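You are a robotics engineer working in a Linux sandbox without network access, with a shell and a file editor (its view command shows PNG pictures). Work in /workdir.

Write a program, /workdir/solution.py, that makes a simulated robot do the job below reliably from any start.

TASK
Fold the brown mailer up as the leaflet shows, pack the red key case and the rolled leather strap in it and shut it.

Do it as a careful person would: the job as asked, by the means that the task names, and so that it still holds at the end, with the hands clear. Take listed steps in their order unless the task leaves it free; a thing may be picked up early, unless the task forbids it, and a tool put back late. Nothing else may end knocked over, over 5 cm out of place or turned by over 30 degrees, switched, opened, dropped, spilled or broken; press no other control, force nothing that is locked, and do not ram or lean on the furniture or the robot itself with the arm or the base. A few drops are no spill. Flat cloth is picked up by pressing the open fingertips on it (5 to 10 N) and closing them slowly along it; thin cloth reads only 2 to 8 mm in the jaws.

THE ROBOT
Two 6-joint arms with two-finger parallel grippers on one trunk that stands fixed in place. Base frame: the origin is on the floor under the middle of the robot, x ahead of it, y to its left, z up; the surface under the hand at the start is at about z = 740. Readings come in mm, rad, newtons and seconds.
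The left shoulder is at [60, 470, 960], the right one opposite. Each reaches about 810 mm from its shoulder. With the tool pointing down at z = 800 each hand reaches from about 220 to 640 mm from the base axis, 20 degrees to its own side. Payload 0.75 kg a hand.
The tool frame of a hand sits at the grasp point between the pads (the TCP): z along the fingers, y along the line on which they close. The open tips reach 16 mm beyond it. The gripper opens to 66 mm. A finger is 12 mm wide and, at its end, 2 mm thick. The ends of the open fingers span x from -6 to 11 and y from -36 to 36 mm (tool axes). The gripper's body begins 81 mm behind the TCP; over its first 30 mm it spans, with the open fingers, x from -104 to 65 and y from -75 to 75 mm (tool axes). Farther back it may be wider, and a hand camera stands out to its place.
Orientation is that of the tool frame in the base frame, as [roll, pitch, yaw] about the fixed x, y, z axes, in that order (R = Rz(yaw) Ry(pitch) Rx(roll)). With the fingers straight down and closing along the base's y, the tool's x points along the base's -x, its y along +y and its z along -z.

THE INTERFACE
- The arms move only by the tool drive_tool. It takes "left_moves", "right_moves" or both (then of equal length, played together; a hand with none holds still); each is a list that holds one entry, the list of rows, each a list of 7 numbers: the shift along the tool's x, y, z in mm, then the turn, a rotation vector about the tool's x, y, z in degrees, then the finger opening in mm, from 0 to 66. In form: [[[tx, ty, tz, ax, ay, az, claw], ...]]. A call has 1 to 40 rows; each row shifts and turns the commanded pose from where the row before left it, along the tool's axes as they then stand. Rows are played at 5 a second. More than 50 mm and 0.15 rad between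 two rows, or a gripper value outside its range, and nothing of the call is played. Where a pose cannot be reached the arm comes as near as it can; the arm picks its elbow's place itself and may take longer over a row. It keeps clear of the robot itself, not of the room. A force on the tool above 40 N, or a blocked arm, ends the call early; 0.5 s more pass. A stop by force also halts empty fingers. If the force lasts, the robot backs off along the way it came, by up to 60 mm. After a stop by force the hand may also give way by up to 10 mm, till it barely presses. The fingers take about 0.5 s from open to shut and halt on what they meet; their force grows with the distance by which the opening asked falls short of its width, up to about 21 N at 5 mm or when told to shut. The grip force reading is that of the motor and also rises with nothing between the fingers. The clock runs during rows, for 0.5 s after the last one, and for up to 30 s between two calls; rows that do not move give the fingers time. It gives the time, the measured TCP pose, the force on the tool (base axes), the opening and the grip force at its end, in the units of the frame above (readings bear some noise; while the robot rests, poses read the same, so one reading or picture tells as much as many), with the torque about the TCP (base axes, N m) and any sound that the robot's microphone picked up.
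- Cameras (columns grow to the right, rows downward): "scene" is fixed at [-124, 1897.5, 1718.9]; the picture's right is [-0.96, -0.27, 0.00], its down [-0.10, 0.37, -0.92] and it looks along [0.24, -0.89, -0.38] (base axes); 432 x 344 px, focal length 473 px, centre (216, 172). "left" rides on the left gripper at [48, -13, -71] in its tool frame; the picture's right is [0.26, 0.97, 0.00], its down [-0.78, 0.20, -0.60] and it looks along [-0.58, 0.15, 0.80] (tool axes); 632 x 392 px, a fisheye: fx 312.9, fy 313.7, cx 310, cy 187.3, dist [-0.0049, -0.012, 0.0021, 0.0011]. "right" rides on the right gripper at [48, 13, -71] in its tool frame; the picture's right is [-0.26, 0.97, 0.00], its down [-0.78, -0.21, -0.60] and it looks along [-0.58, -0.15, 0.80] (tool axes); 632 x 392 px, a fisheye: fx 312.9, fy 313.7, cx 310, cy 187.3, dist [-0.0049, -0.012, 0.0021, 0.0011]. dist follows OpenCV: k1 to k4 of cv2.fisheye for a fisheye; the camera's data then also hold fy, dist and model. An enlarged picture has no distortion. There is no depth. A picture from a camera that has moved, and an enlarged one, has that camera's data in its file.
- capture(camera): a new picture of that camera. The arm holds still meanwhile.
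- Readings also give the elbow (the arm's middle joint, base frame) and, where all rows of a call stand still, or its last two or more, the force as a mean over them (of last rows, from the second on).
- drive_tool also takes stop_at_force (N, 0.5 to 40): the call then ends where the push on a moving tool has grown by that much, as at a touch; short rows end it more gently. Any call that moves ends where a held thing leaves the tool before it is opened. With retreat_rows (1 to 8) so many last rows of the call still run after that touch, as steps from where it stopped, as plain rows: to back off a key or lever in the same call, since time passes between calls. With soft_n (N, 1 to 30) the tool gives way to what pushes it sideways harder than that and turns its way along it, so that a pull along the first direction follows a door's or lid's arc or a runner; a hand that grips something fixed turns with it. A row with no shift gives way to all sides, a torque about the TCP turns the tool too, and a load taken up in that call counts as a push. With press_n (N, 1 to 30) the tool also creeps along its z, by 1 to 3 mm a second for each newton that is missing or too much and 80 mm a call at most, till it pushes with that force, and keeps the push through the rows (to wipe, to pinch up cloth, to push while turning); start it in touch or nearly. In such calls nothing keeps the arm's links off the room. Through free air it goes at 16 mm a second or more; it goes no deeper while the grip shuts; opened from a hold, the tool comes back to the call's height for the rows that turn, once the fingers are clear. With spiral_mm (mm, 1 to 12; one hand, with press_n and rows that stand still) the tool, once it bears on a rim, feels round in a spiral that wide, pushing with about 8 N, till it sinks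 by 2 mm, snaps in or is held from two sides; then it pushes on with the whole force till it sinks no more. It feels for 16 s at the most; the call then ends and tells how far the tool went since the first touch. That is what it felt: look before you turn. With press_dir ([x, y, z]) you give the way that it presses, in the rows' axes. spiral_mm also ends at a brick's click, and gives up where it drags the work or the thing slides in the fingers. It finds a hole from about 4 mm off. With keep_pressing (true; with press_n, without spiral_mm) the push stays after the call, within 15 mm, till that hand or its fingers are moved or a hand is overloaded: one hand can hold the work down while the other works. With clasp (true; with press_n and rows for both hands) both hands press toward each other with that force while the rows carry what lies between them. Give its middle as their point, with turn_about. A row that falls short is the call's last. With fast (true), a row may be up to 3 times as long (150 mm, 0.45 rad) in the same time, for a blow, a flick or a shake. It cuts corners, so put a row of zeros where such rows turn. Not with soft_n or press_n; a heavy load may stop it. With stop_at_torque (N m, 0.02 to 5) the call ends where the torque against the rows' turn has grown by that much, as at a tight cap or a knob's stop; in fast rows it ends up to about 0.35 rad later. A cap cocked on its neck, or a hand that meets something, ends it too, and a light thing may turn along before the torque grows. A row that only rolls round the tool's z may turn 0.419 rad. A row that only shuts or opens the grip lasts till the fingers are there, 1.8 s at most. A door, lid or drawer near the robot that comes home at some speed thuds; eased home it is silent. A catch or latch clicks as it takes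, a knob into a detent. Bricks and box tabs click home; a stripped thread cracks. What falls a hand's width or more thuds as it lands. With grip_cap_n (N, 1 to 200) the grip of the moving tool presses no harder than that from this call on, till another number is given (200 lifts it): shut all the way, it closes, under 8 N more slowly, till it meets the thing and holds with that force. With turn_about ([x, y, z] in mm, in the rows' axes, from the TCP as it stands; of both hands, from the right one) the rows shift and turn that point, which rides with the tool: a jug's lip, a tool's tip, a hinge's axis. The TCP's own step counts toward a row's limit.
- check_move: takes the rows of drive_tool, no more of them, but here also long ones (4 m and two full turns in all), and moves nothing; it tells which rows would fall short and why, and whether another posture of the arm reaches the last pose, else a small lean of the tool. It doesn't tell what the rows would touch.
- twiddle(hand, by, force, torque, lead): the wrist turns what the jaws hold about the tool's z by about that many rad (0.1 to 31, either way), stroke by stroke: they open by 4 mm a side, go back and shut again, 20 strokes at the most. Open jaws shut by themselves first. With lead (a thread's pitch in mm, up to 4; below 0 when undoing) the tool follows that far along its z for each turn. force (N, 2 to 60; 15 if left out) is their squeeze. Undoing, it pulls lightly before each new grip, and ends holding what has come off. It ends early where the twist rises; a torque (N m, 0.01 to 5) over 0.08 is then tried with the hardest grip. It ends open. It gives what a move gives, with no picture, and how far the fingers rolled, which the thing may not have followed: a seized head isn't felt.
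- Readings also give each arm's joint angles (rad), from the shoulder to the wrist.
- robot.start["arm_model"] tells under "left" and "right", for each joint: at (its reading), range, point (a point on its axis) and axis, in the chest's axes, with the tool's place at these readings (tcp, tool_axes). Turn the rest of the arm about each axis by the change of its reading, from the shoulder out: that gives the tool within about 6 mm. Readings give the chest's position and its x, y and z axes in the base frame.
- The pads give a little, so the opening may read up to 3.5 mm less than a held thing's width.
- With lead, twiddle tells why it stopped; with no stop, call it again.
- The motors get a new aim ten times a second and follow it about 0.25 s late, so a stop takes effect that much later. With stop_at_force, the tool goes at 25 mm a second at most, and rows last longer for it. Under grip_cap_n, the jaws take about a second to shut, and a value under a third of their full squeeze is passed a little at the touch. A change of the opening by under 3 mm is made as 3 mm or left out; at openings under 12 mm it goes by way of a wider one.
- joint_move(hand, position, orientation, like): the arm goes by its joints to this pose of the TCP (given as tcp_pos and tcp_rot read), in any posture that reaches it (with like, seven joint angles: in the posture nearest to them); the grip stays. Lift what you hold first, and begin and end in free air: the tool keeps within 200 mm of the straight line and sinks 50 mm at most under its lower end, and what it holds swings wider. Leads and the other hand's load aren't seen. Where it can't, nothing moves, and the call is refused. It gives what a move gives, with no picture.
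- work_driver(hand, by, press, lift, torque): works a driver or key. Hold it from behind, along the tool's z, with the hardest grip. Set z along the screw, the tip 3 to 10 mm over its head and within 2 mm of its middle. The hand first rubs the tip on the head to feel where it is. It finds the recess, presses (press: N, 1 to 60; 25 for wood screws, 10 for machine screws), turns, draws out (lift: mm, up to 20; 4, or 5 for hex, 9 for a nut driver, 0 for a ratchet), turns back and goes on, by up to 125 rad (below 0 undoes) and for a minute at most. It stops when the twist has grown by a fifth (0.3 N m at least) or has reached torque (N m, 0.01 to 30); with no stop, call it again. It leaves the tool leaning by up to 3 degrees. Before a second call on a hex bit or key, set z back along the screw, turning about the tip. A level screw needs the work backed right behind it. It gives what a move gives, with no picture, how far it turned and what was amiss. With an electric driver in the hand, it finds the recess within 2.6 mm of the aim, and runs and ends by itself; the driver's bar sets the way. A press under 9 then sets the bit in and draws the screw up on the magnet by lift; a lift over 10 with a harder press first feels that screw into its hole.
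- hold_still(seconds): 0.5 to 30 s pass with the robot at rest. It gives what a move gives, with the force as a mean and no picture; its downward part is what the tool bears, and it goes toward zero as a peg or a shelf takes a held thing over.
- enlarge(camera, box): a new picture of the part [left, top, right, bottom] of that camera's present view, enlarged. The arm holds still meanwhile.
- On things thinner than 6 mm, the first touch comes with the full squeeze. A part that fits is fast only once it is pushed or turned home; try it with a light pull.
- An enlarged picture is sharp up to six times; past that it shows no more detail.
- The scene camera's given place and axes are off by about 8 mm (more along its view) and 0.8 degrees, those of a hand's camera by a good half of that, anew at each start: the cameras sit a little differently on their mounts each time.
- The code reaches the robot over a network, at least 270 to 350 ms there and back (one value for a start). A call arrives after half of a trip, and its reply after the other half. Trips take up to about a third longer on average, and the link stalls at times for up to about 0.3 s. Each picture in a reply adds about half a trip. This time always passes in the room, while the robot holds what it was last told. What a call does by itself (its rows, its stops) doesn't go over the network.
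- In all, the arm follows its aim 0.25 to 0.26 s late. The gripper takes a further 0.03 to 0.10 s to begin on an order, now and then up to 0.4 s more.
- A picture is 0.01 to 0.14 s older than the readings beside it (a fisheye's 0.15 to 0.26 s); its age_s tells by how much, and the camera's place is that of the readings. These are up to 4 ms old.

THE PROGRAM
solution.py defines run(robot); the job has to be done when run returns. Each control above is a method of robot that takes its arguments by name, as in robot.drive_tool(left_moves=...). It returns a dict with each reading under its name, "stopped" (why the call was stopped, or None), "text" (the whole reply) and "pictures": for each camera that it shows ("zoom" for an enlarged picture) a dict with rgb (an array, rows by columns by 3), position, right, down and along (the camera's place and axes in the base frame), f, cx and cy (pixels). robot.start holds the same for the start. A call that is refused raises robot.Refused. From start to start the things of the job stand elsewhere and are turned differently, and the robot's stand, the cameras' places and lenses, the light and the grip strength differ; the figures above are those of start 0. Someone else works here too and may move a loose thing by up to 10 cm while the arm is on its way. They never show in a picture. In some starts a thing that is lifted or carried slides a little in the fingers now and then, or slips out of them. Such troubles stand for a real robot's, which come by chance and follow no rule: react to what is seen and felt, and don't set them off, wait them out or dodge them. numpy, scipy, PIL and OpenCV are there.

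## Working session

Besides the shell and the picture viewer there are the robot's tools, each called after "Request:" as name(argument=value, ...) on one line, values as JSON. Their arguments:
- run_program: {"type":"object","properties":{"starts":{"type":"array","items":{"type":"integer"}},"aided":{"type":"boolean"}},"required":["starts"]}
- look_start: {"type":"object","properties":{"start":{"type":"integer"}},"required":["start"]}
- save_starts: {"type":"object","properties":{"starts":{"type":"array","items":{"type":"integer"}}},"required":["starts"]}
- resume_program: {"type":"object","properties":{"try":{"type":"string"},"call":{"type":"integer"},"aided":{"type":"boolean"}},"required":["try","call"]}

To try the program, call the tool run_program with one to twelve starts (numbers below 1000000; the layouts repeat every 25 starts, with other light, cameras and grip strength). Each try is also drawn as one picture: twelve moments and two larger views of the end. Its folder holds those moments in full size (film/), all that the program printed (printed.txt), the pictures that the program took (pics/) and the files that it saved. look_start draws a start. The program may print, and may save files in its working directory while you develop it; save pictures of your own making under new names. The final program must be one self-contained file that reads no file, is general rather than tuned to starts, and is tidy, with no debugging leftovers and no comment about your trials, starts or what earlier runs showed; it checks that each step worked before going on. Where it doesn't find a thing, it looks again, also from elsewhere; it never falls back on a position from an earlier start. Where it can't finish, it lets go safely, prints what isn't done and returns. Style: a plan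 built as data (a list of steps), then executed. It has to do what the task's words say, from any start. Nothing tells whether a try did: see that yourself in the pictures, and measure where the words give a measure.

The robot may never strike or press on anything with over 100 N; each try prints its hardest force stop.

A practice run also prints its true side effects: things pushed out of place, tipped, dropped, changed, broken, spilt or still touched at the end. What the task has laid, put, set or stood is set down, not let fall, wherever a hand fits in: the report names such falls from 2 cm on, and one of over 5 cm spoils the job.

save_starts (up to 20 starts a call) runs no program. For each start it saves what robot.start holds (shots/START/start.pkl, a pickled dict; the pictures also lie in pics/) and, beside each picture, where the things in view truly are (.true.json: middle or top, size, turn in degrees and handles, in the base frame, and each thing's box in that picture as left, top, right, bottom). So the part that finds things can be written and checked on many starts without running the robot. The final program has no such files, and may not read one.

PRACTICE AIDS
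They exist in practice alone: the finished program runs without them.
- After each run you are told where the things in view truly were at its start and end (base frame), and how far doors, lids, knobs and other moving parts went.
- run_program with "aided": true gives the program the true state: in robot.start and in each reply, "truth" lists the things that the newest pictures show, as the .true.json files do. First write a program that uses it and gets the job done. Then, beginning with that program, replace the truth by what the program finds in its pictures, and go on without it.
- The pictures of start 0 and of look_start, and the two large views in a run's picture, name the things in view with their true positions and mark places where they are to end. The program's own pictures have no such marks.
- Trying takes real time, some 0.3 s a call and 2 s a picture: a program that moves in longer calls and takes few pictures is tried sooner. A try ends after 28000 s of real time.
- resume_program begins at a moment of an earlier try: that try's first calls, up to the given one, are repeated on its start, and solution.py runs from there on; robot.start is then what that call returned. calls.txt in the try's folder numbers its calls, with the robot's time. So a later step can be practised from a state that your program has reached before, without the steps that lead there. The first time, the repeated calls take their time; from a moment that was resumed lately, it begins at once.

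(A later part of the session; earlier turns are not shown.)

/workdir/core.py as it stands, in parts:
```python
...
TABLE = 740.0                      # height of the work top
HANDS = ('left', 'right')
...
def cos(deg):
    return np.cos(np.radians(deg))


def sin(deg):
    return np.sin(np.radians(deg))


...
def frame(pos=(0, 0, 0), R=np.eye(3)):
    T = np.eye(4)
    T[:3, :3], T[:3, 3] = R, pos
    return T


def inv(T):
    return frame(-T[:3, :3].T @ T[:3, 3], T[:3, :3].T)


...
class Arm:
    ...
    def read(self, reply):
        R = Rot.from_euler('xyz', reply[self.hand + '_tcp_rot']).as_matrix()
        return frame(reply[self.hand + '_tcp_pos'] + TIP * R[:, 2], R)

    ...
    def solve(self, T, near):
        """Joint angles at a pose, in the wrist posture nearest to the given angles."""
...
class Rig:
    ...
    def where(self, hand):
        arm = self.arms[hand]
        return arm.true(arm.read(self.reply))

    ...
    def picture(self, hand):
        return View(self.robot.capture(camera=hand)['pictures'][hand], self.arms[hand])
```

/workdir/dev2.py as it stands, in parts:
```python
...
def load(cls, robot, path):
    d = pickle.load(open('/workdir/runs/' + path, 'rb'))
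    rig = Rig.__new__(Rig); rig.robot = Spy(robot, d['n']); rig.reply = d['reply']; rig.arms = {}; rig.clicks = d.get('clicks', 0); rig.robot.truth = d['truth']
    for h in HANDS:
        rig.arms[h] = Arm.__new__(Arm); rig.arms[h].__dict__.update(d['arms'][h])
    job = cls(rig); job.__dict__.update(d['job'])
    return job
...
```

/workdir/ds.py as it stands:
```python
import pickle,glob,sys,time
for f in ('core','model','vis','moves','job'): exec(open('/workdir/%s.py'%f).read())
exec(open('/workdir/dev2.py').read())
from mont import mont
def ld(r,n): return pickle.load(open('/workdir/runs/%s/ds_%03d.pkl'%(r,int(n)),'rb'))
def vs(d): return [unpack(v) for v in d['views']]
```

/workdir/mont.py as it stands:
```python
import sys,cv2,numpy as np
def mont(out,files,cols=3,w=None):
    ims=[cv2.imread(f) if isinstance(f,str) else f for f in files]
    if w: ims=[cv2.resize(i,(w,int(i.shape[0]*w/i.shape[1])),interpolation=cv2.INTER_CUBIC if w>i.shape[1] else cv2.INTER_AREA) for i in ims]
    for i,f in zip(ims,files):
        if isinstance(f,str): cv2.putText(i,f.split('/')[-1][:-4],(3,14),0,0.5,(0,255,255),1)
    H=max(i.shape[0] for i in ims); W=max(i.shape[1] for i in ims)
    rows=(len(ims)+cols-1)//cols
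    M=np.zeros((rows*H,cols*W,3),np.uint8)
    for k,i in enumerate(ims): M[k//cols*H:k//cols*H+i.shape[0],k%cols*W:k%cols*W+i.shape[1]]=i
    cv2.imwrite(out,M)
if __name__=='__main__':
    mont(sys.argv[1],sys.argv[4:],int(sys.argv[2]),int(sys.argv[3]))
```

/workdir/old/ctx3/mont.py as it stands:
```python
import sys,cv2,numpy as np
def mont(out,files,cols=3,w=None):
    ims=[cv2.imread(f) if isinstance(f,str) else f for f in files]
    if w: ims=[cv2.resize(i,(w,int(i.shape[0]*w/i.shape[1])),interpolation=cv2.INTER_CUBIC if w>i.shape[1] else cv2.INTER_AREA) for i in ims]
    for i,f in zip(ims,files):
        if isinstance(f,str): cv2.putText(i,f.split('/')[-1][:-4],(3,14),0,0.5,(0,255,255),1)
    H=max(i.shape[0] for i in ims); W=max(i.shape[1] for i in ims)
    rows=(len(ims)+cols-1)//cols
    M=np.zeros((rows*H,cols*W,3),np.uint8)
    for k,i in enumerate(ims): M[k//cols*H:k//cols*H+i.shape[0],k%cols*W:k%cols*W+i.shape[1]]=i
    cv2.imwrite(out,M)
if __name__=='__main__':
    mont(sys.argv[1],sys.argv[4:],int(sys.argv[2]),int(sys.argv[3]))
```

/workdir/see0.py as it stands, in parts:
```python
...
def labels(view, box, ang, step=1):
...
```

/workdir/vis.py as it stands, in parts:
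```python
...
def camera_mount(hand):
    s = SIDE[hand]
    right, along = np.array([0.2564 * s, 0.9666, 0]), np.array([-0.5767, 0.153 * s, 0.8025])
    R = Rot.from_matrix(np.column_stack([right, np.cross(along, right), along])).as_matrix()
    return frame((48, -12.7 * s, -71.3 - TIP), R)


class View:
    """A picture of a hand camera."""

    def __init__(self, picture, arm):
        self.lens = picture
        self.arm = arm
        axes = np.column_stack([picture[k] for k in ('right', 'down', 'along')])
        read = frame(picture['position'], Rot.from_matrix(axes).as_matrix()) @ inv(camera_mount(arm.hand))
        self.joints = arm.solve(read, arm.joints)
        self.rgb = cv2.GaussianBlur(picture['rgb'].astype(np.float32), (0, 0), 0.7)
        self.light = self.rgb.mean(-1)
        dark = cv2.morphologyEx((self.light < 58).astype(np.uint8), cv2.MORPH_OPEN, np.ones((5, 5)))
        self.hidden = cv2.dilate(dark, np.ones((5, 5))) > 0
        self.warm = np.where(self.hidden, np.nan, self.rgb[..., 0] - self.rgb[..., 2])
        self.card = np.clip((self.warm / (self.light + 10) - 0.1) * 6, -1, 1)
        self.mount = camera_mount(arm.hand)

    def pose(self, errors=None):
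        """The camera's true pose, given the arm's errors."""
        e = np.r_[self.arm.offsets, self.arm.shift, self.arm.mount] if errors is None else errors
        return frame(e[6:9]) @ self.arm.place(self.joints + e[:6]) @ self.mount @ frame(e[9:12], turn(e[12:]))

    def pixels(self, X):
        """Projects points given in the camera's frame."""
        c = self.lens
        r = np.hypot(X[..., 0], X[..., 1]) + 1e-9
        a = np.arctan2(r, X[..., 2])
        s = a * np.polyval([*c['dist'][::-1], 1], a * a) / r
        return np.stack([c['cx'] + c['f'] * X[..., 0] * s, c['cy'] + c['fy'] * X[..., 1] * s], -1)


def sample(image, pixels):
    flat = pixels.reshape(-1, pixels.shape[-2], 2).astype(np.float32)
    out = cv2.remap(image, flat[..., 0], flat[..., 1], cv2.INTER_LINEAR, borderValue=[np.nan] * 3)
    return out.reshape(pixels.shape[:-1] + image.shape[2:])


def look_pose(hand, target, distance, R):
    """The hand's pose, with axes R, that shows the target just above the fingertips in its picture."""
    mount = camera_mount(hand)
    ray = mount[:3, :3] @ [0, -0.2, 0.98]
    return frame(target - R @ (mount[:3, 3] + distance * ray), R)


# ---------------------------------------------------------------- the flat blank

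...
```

View /workdir/pics/a.png

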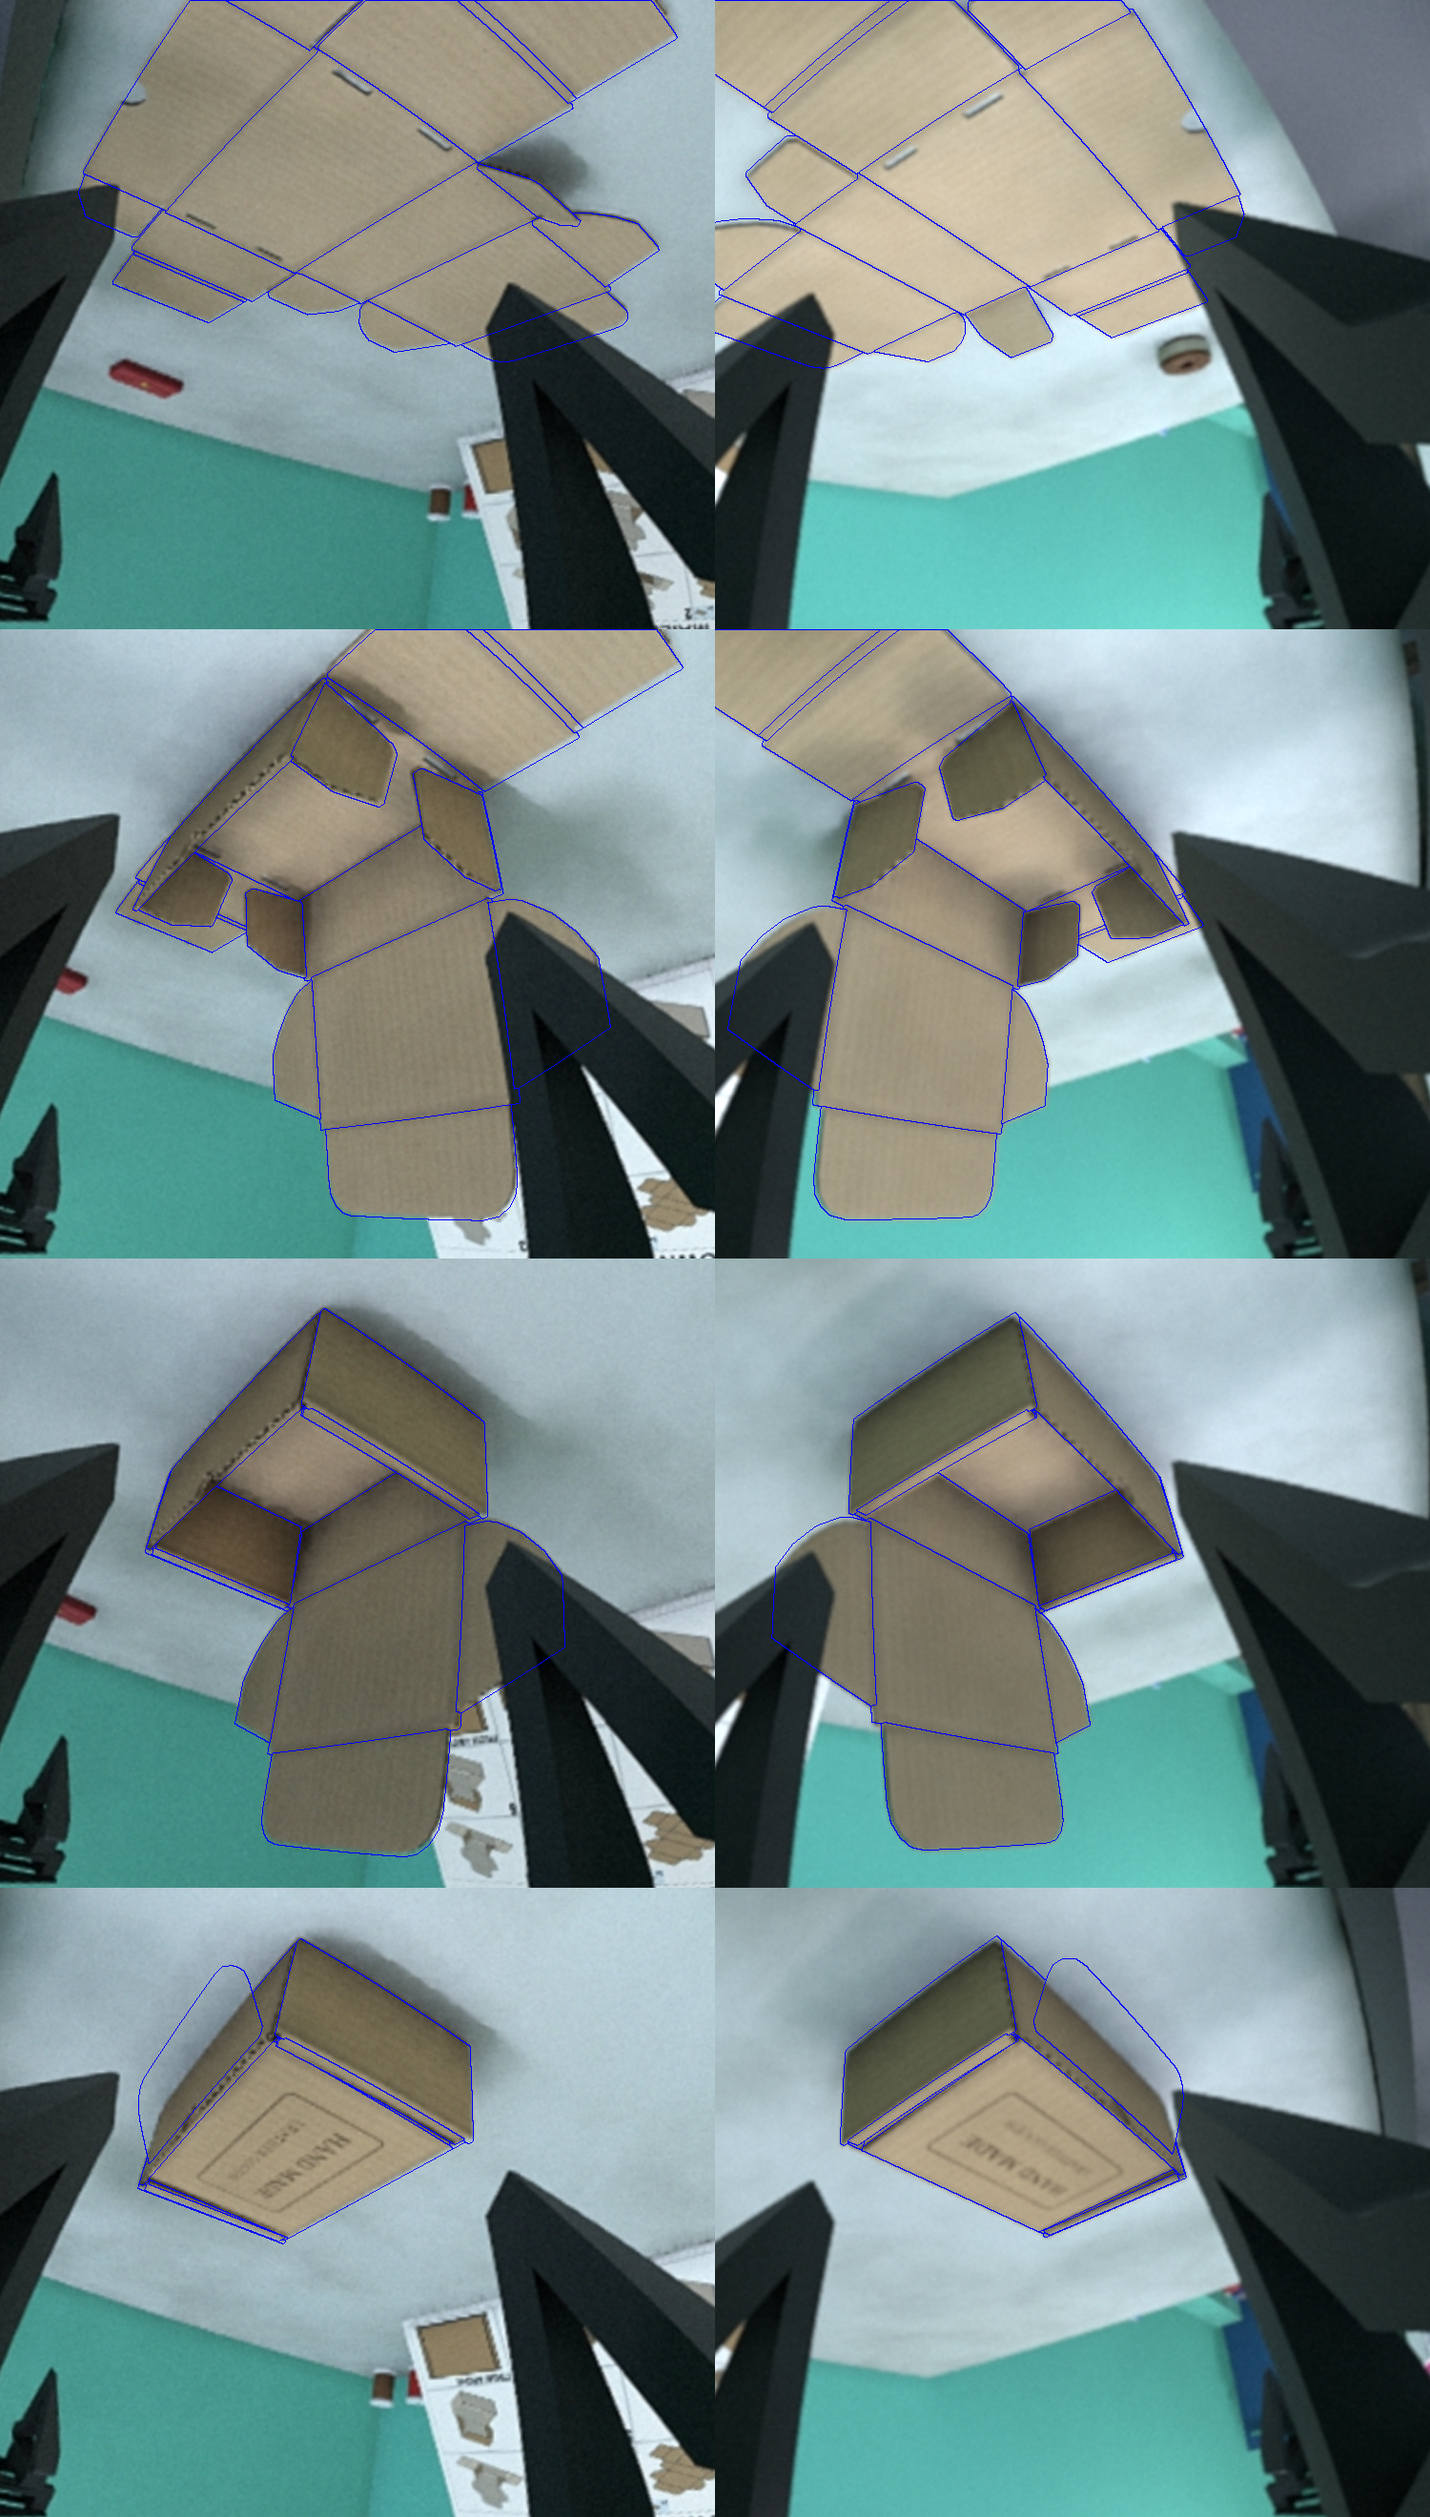

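```bash
cd /workdir && python3 - <<'EOF'
exec(open('/workdir/ds.py').read()); exec(open('/workdir/see0.py').read())
ims=[]
for k in range(25):
    s=pickle.load(open('shots/%d/start.pkl'%k,'rb'))
    ims+=[s['pictures'][h]['rgb'][...,::-1].copy() for h in HANDS]
mont('pics/a.png',ims,8,230)
for r in sorted(glob.glob('runs/05[3-8]*')+glob.glob('runs/061*')):
    fs=sorted(glob.glob(r+'/ds_*.pkl'))
    d=pickle.load(open(fs[-1],'rb'))
    if d['tag']!='look': continue
    o=''
    for v in vs(d):
        lab=labels(v,d['frames']['mailer'],d['measures']); m=(lab>0).astype(np.uint8); K=np.ones((5,5))
        ins=(cv2.erode(m,K)>0)&~v.hidden; out=(cv2.dilate(m,np.ones((25,25)))>0)&~(cv2.dilate(m,K)>0)&~v.hidden
        rgb=v.rgb; grey=(np.ptp(rgb,axis=-1)<0.25*v.light)&(v.light>110)
        wb=np.median(rgb[grey],0); n=rgb/wb*wb.mean(); w=n[...,0]-n[...,2]
        o+=' | wb %s card %s L %s bg %s'%(wb.astype(int),np.percentile(w[ins],(2,10,50,90)).astype(int),np.percentile(v.light[ins],(2,50)).astype(int),np.percentile(w[out],(50,90,97)).astype(int))
    print(r[5:],d['index'],o)
EOF
```

```text
053_start0 4  | wb [136 139 145] card [23 27 32 36] L [ 91 119] bg [-17 -13   1] | wb [123 135 140] card [25 30 35 39] L [ 79 106] bg [-9 -1 42]
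053_start1 0  | wb [159 169 171] card [-19 -14  34  37] L [ 69 153] bg [-22 -18 -14] | wb [175 183 170] card [11 18 21 24] L [126 167] bg [-42 -34 -27]
053_start2 0  | wb [158 157 161] card [24 29 34 37] L [108 142] bg [-21 -18 -15] | wb [148 164 175] card [28 33 41 44] L [100 135] bg [-10  -8  -7]
053_start3 0  | wb [155 158 159] card [-6 32 37 40] L [ 76 143] bg [-17 -15 -14] | wb [138 140 148] card [21 25 29 32] L [104 128] bg [-20 -17 -14]
053_start4 0  | wb [142 146 153] card [21 29 33 36] L [100 132] bg [-18 -15 -14] | wb [119 133 140] card [27 32 37 41] L [ 82 104] bg [-3 -2 -1]
053_start5 0  | wb [140 141 146] card [21 27 31 34] L [100 129] bg [-20 -17 -15] | wb [136 140 146] card [19 24 29 32] L [ 99 124] bg [-20 -18 -17]
054_start0 4  | wb [133 140 147] card [27 31 36 40] L [ 85 112] bg [-11  -8   2] | wb [135 143 146] card [23 28 33 37] L [ 89 119] bg [-18 -14   6]
054_start1 5  | wb [154 163 146] card [10 14 18 21] L [109 144] bg [-47 -24 -12] | wb [142 152 146] card [17 21 26 28] L [ 95 128] bg [-27 -23 -18]
054_start17 6  | wb [134 142 145] card [23 30 36 40] L [ 74 122] bg [-10  -3  14] | wb [137 150 158] card [25 32 41 45] L [ 70 125] bg [-5 -3 11]
055_start0 7  | wb [129 142 150] card [24 31 39 45] L [ 63 103] bg [-2  3 18] | wb [118 136 142] card [25 30 37 43] L [63 95] bg [-1  5 47]
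055_start1 8  | wb [157 181 187] card [28 38 49 59] L [ 73 131] bg [-5 -1 18] | wb [160 185 188] card [23 32 45 51] L [ 63 131] bg [-7  7 34]
055_start17 2  | wb [137 133 114] card [1 3 6 9] L [ 83 125] bg [-49 -43 -28] | wb [131 144 152] card [ 8 29 41 45] L [ 61 124] bg [-5 -2 11]
056_start1 8  | wb [158 183 190] card [28 31 44 50] L [ 62 121] bg [-3 15 26] | wb [158 185 188] card [25 32 43 49] L [ 64 122] bg [-3 18 30]
057_start0 8  | wb [124 139 146] card [26 32 38 47] L [64 95] bg [-1  4 19] | wb [133 155 161] card [27 31 42 47] L [ 62 106] bg [ 0  7 18]
057_start17 8  | wb [128 143 148] card [28 34 39 51] L [ 66 103] bg [-1  0  2] | wb [130 148 157] card [26 31 40 45] L [ 61 104] bg [0 3 7]
057_start2 9  | wb [156 174 179] card [32 37 45 49] L [ 64 121] bg [ 0 12 15] | wb [132 153 165] card [25 30 39 44] L [ 61 106] bg [-1  2  6]
058_start16 8  | wb [138 159 171] card [28 36 44 53] L [ 66 124] bg [-5 -2  0] | wb [150 166 171] card [27 34 47 52] L [ 67 130] bg [-4  1 13]
058_start3 17  | wb [150 168 172] card [-1 27 45 62] L [ 66 120] bg [0 4 5] | wb [140 158 170] card [-2 20 42 58] L [ 61 117] bg [-1  0  1]
058_start4 9  | wb [142 160 169] card [25 30 43 48] L [ 57 118] bg [-4 -1  0] | wb [118 136 143] card [27 31 38 41] L [60 94] bg [ 0  4 15]
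061_start1 8  | wb [159 182 188] card [31 41 50 60] L [ 86 142] bg [-5 15 28] | wb [154 177 179] card [26 34 44 47] L [ 69 135] bg [-8 -4 17]
061_start5 13  | wb [131 146 155] card [28 31 37 41] L [58 94] bg [ 0  8 17] | wb [137 156 168] card [27 31 40 45] L [ 62 102] bg [-3  2  8]
061_start6 13  | wb [153 177 188] card [25 33 41 46] L [ 57 110] bg [-4  0 15] | wb [153 174 179] card [26 33 43 50] L [ 61 110] bg [ 0 11 47]
061_start7 17  | wb [166 189 194] card [-3 30 53 65] L [ 78 131] bg [0 5 7] | wb [171 192 199] card [-1 18 45 69] L [ 60 139] bg [0 1 2]
```

View /workdir/pics/a.png

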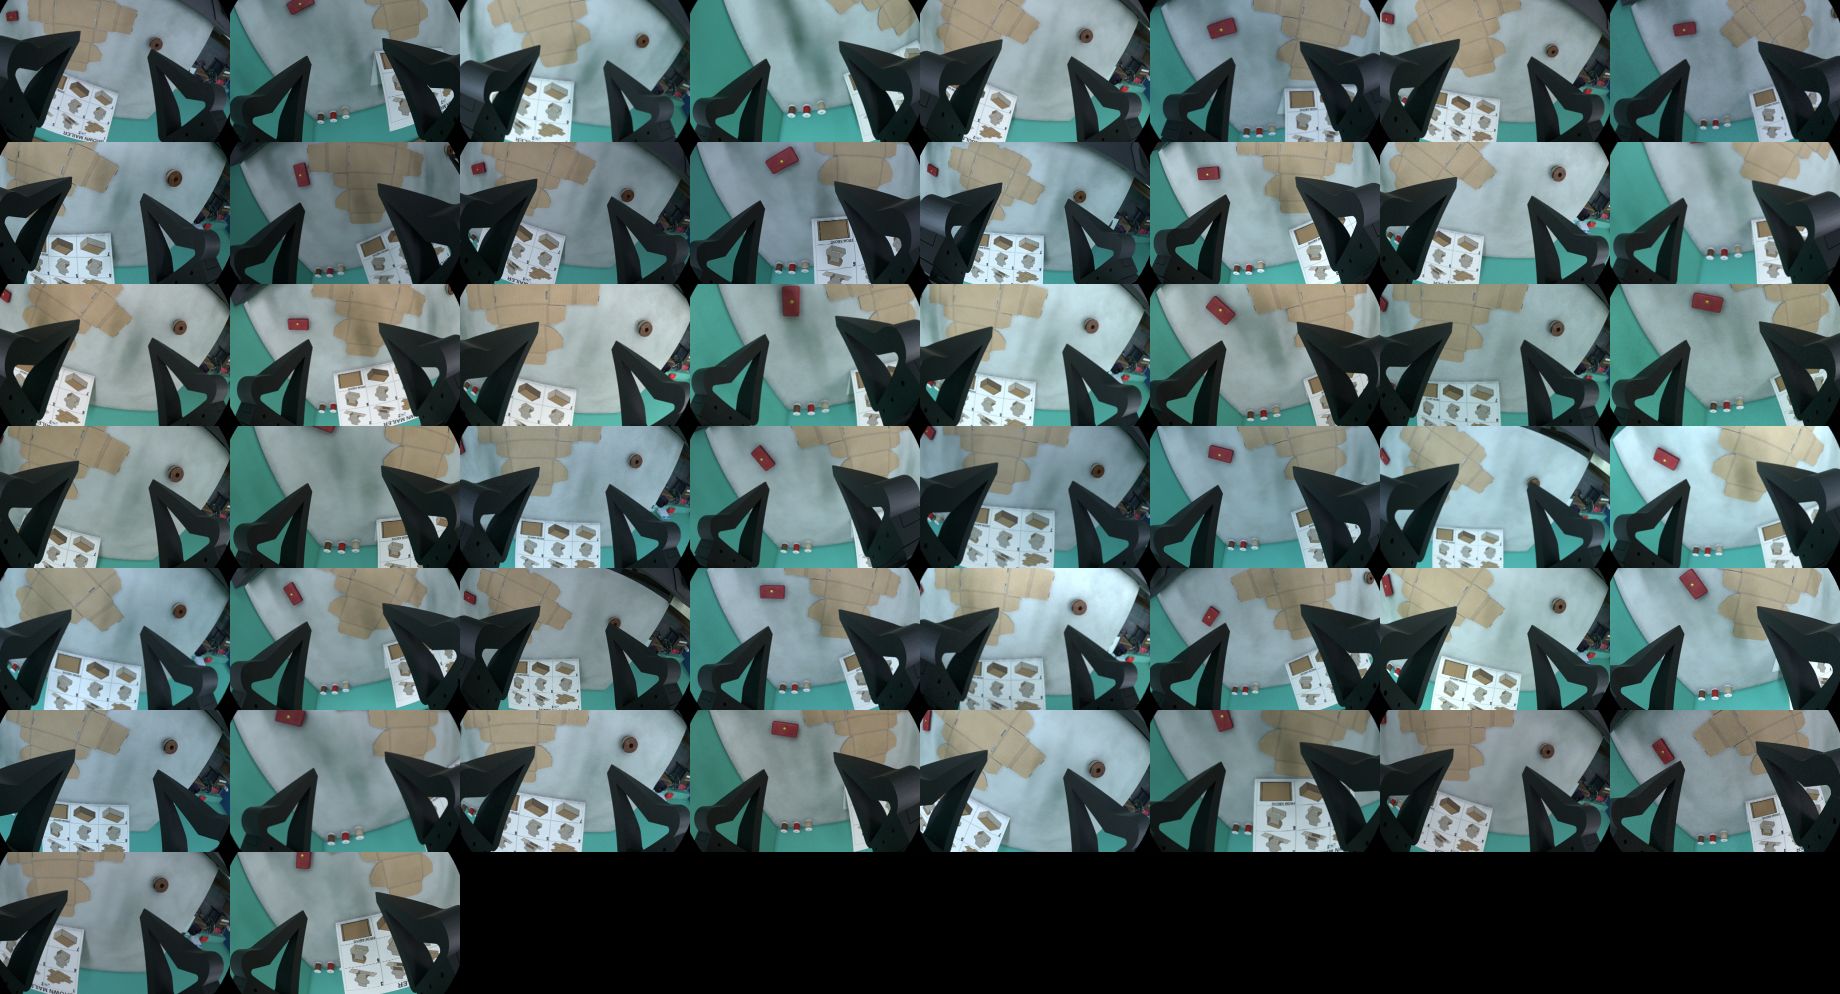

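```bash
cd /workdir && cp vis.py old/vis_ctx7.py && cp job.py old/job_ctx7.py && cp moves.py old/moves_ctx7.py && cp dev2.py old/dev2_ctx7.py && python3 - <<'EOF'
import re
s=open('vis.py').read()
a=s.index('class View:'); b=s.index('    def pose(self')
s=s[:a]+'''class View:
    """A picture of a hand camera, with its colours set right by the grey of the table."""

    def __init__(self, picture, arm):
        self.lens = picture
        self.arm = arm
        self.mount = camera_mount(arm.hand)
        axes = np.column_stack([picture[k] for k in ('right', 'down', 'along')])
        read = frame(picture['position'], Rot.from_matrix(axes).as_matrix()) @ inv(self.mount)
        self.joints = arm.solve(read, arm.joints)
        rgb = cv2.GaussianBlur(picture['rgb'].astype(np.float32), (0, 0), 0.7) + 1
        self.rays = self.directions(np.stack(np.meshgrid(*map(np.arange, rgb.shape[1::-1])), -1))
        x, y, _ = np.moveaxis(self.ground(TABLE), -1, 0)
        bright = rgb.mean(-1) > 0.6 * np.percentile(rgb.mean(-1), 85)
        table = rgb[bright & (abs(x - 430) < 230) & (abs(y) < 480)]
        warmth = table[:, 0] / table[:, 2]
        self.rgb = rgb * (160 / np.median(table[warmth <= np.percentile(warmth, 40)], 0))
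        red, green, blue = np.moveaxis(self.rgb, -1, 0)
        self.light = self.rgb.mean(-1)
        dark = ((self.light < 85) & (red - blue < 14)).astype(np.uint8)
        self.hidden = cv2.dilate(cv2.morphologyEx(dark, cv2.MORPH_OPEN, np.ones((7, 7))), np.ones((5, 5))) > 0
        self.warm = np.where(self.hidden, np.nan, red - blue)
        self.card = np.clip((self.warm - 0.06 * self.light - 12) / 8, -1, 1)

'''+s[b:]
s=s.replace('''c['cy'] + c['fy'] * X[..., 1] * s], -1)
''','''c['cy'] + c['fy'] * X[..., 1] * s], -1)

    def directions(self, pixels):
        """The rays of pixels, in the camera's frame."""
        c = self.lens
        xy = (pixels - (c['cx'], c['cy'])) / (c['f'], c['fy'])
        r = np.linalg.norm(xy, axis=-1, keepdims=True) + 1e-9
        a = np.linspace(0, 1.6, 200)
        a = np.interp(r, a * np.polyval([*c['dist'][::-1], 1], a * a), a)
        return np.float32(np.concatenate([xy * np.sin(a) / r, np.cos(a)], -1))

    def ground(self, height):
        """Where each pixel's ray meets a level plane."""
        eye = self.pose()
        rays = self.rays @ eye[:3, :3].T
        return eye[:3, 3] + rays * ((height - eye[2, 3]) / np.minimum(rays[..., 2:], -0.01))
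''')
open('vis.py','w').write(s)
EOF
python3 - <<'EOF'
exec(open('/workdir/ds.py').read()); exec(open('/workdir/see0.py').read())
ims=[]
def cm(v):
    im=np.nan_to_num(v.card*100+128).astype(np.uint8); im=np.dstack([im]*3); im[v.hidden]=(120,40,0); return im
for r in ('053_start1','055_start17','056_start1','058_start3','058_start4','061_start5','061_start1','057_start0'):
    fs=sorted(glob.glob('runs/'+r+'/ds_*.pkl'))
    d=pickle.load(open(fs[-3 if r=='058_start3' else -1],'rb'))
    for v in vs(d): ims+=[np.clip(v.rgb[...,::-1],0,255).astype(np.uint8),cm(v)]
mont('pics/a.png',ims,4,420)
EOF
```

```text
(no output)
```

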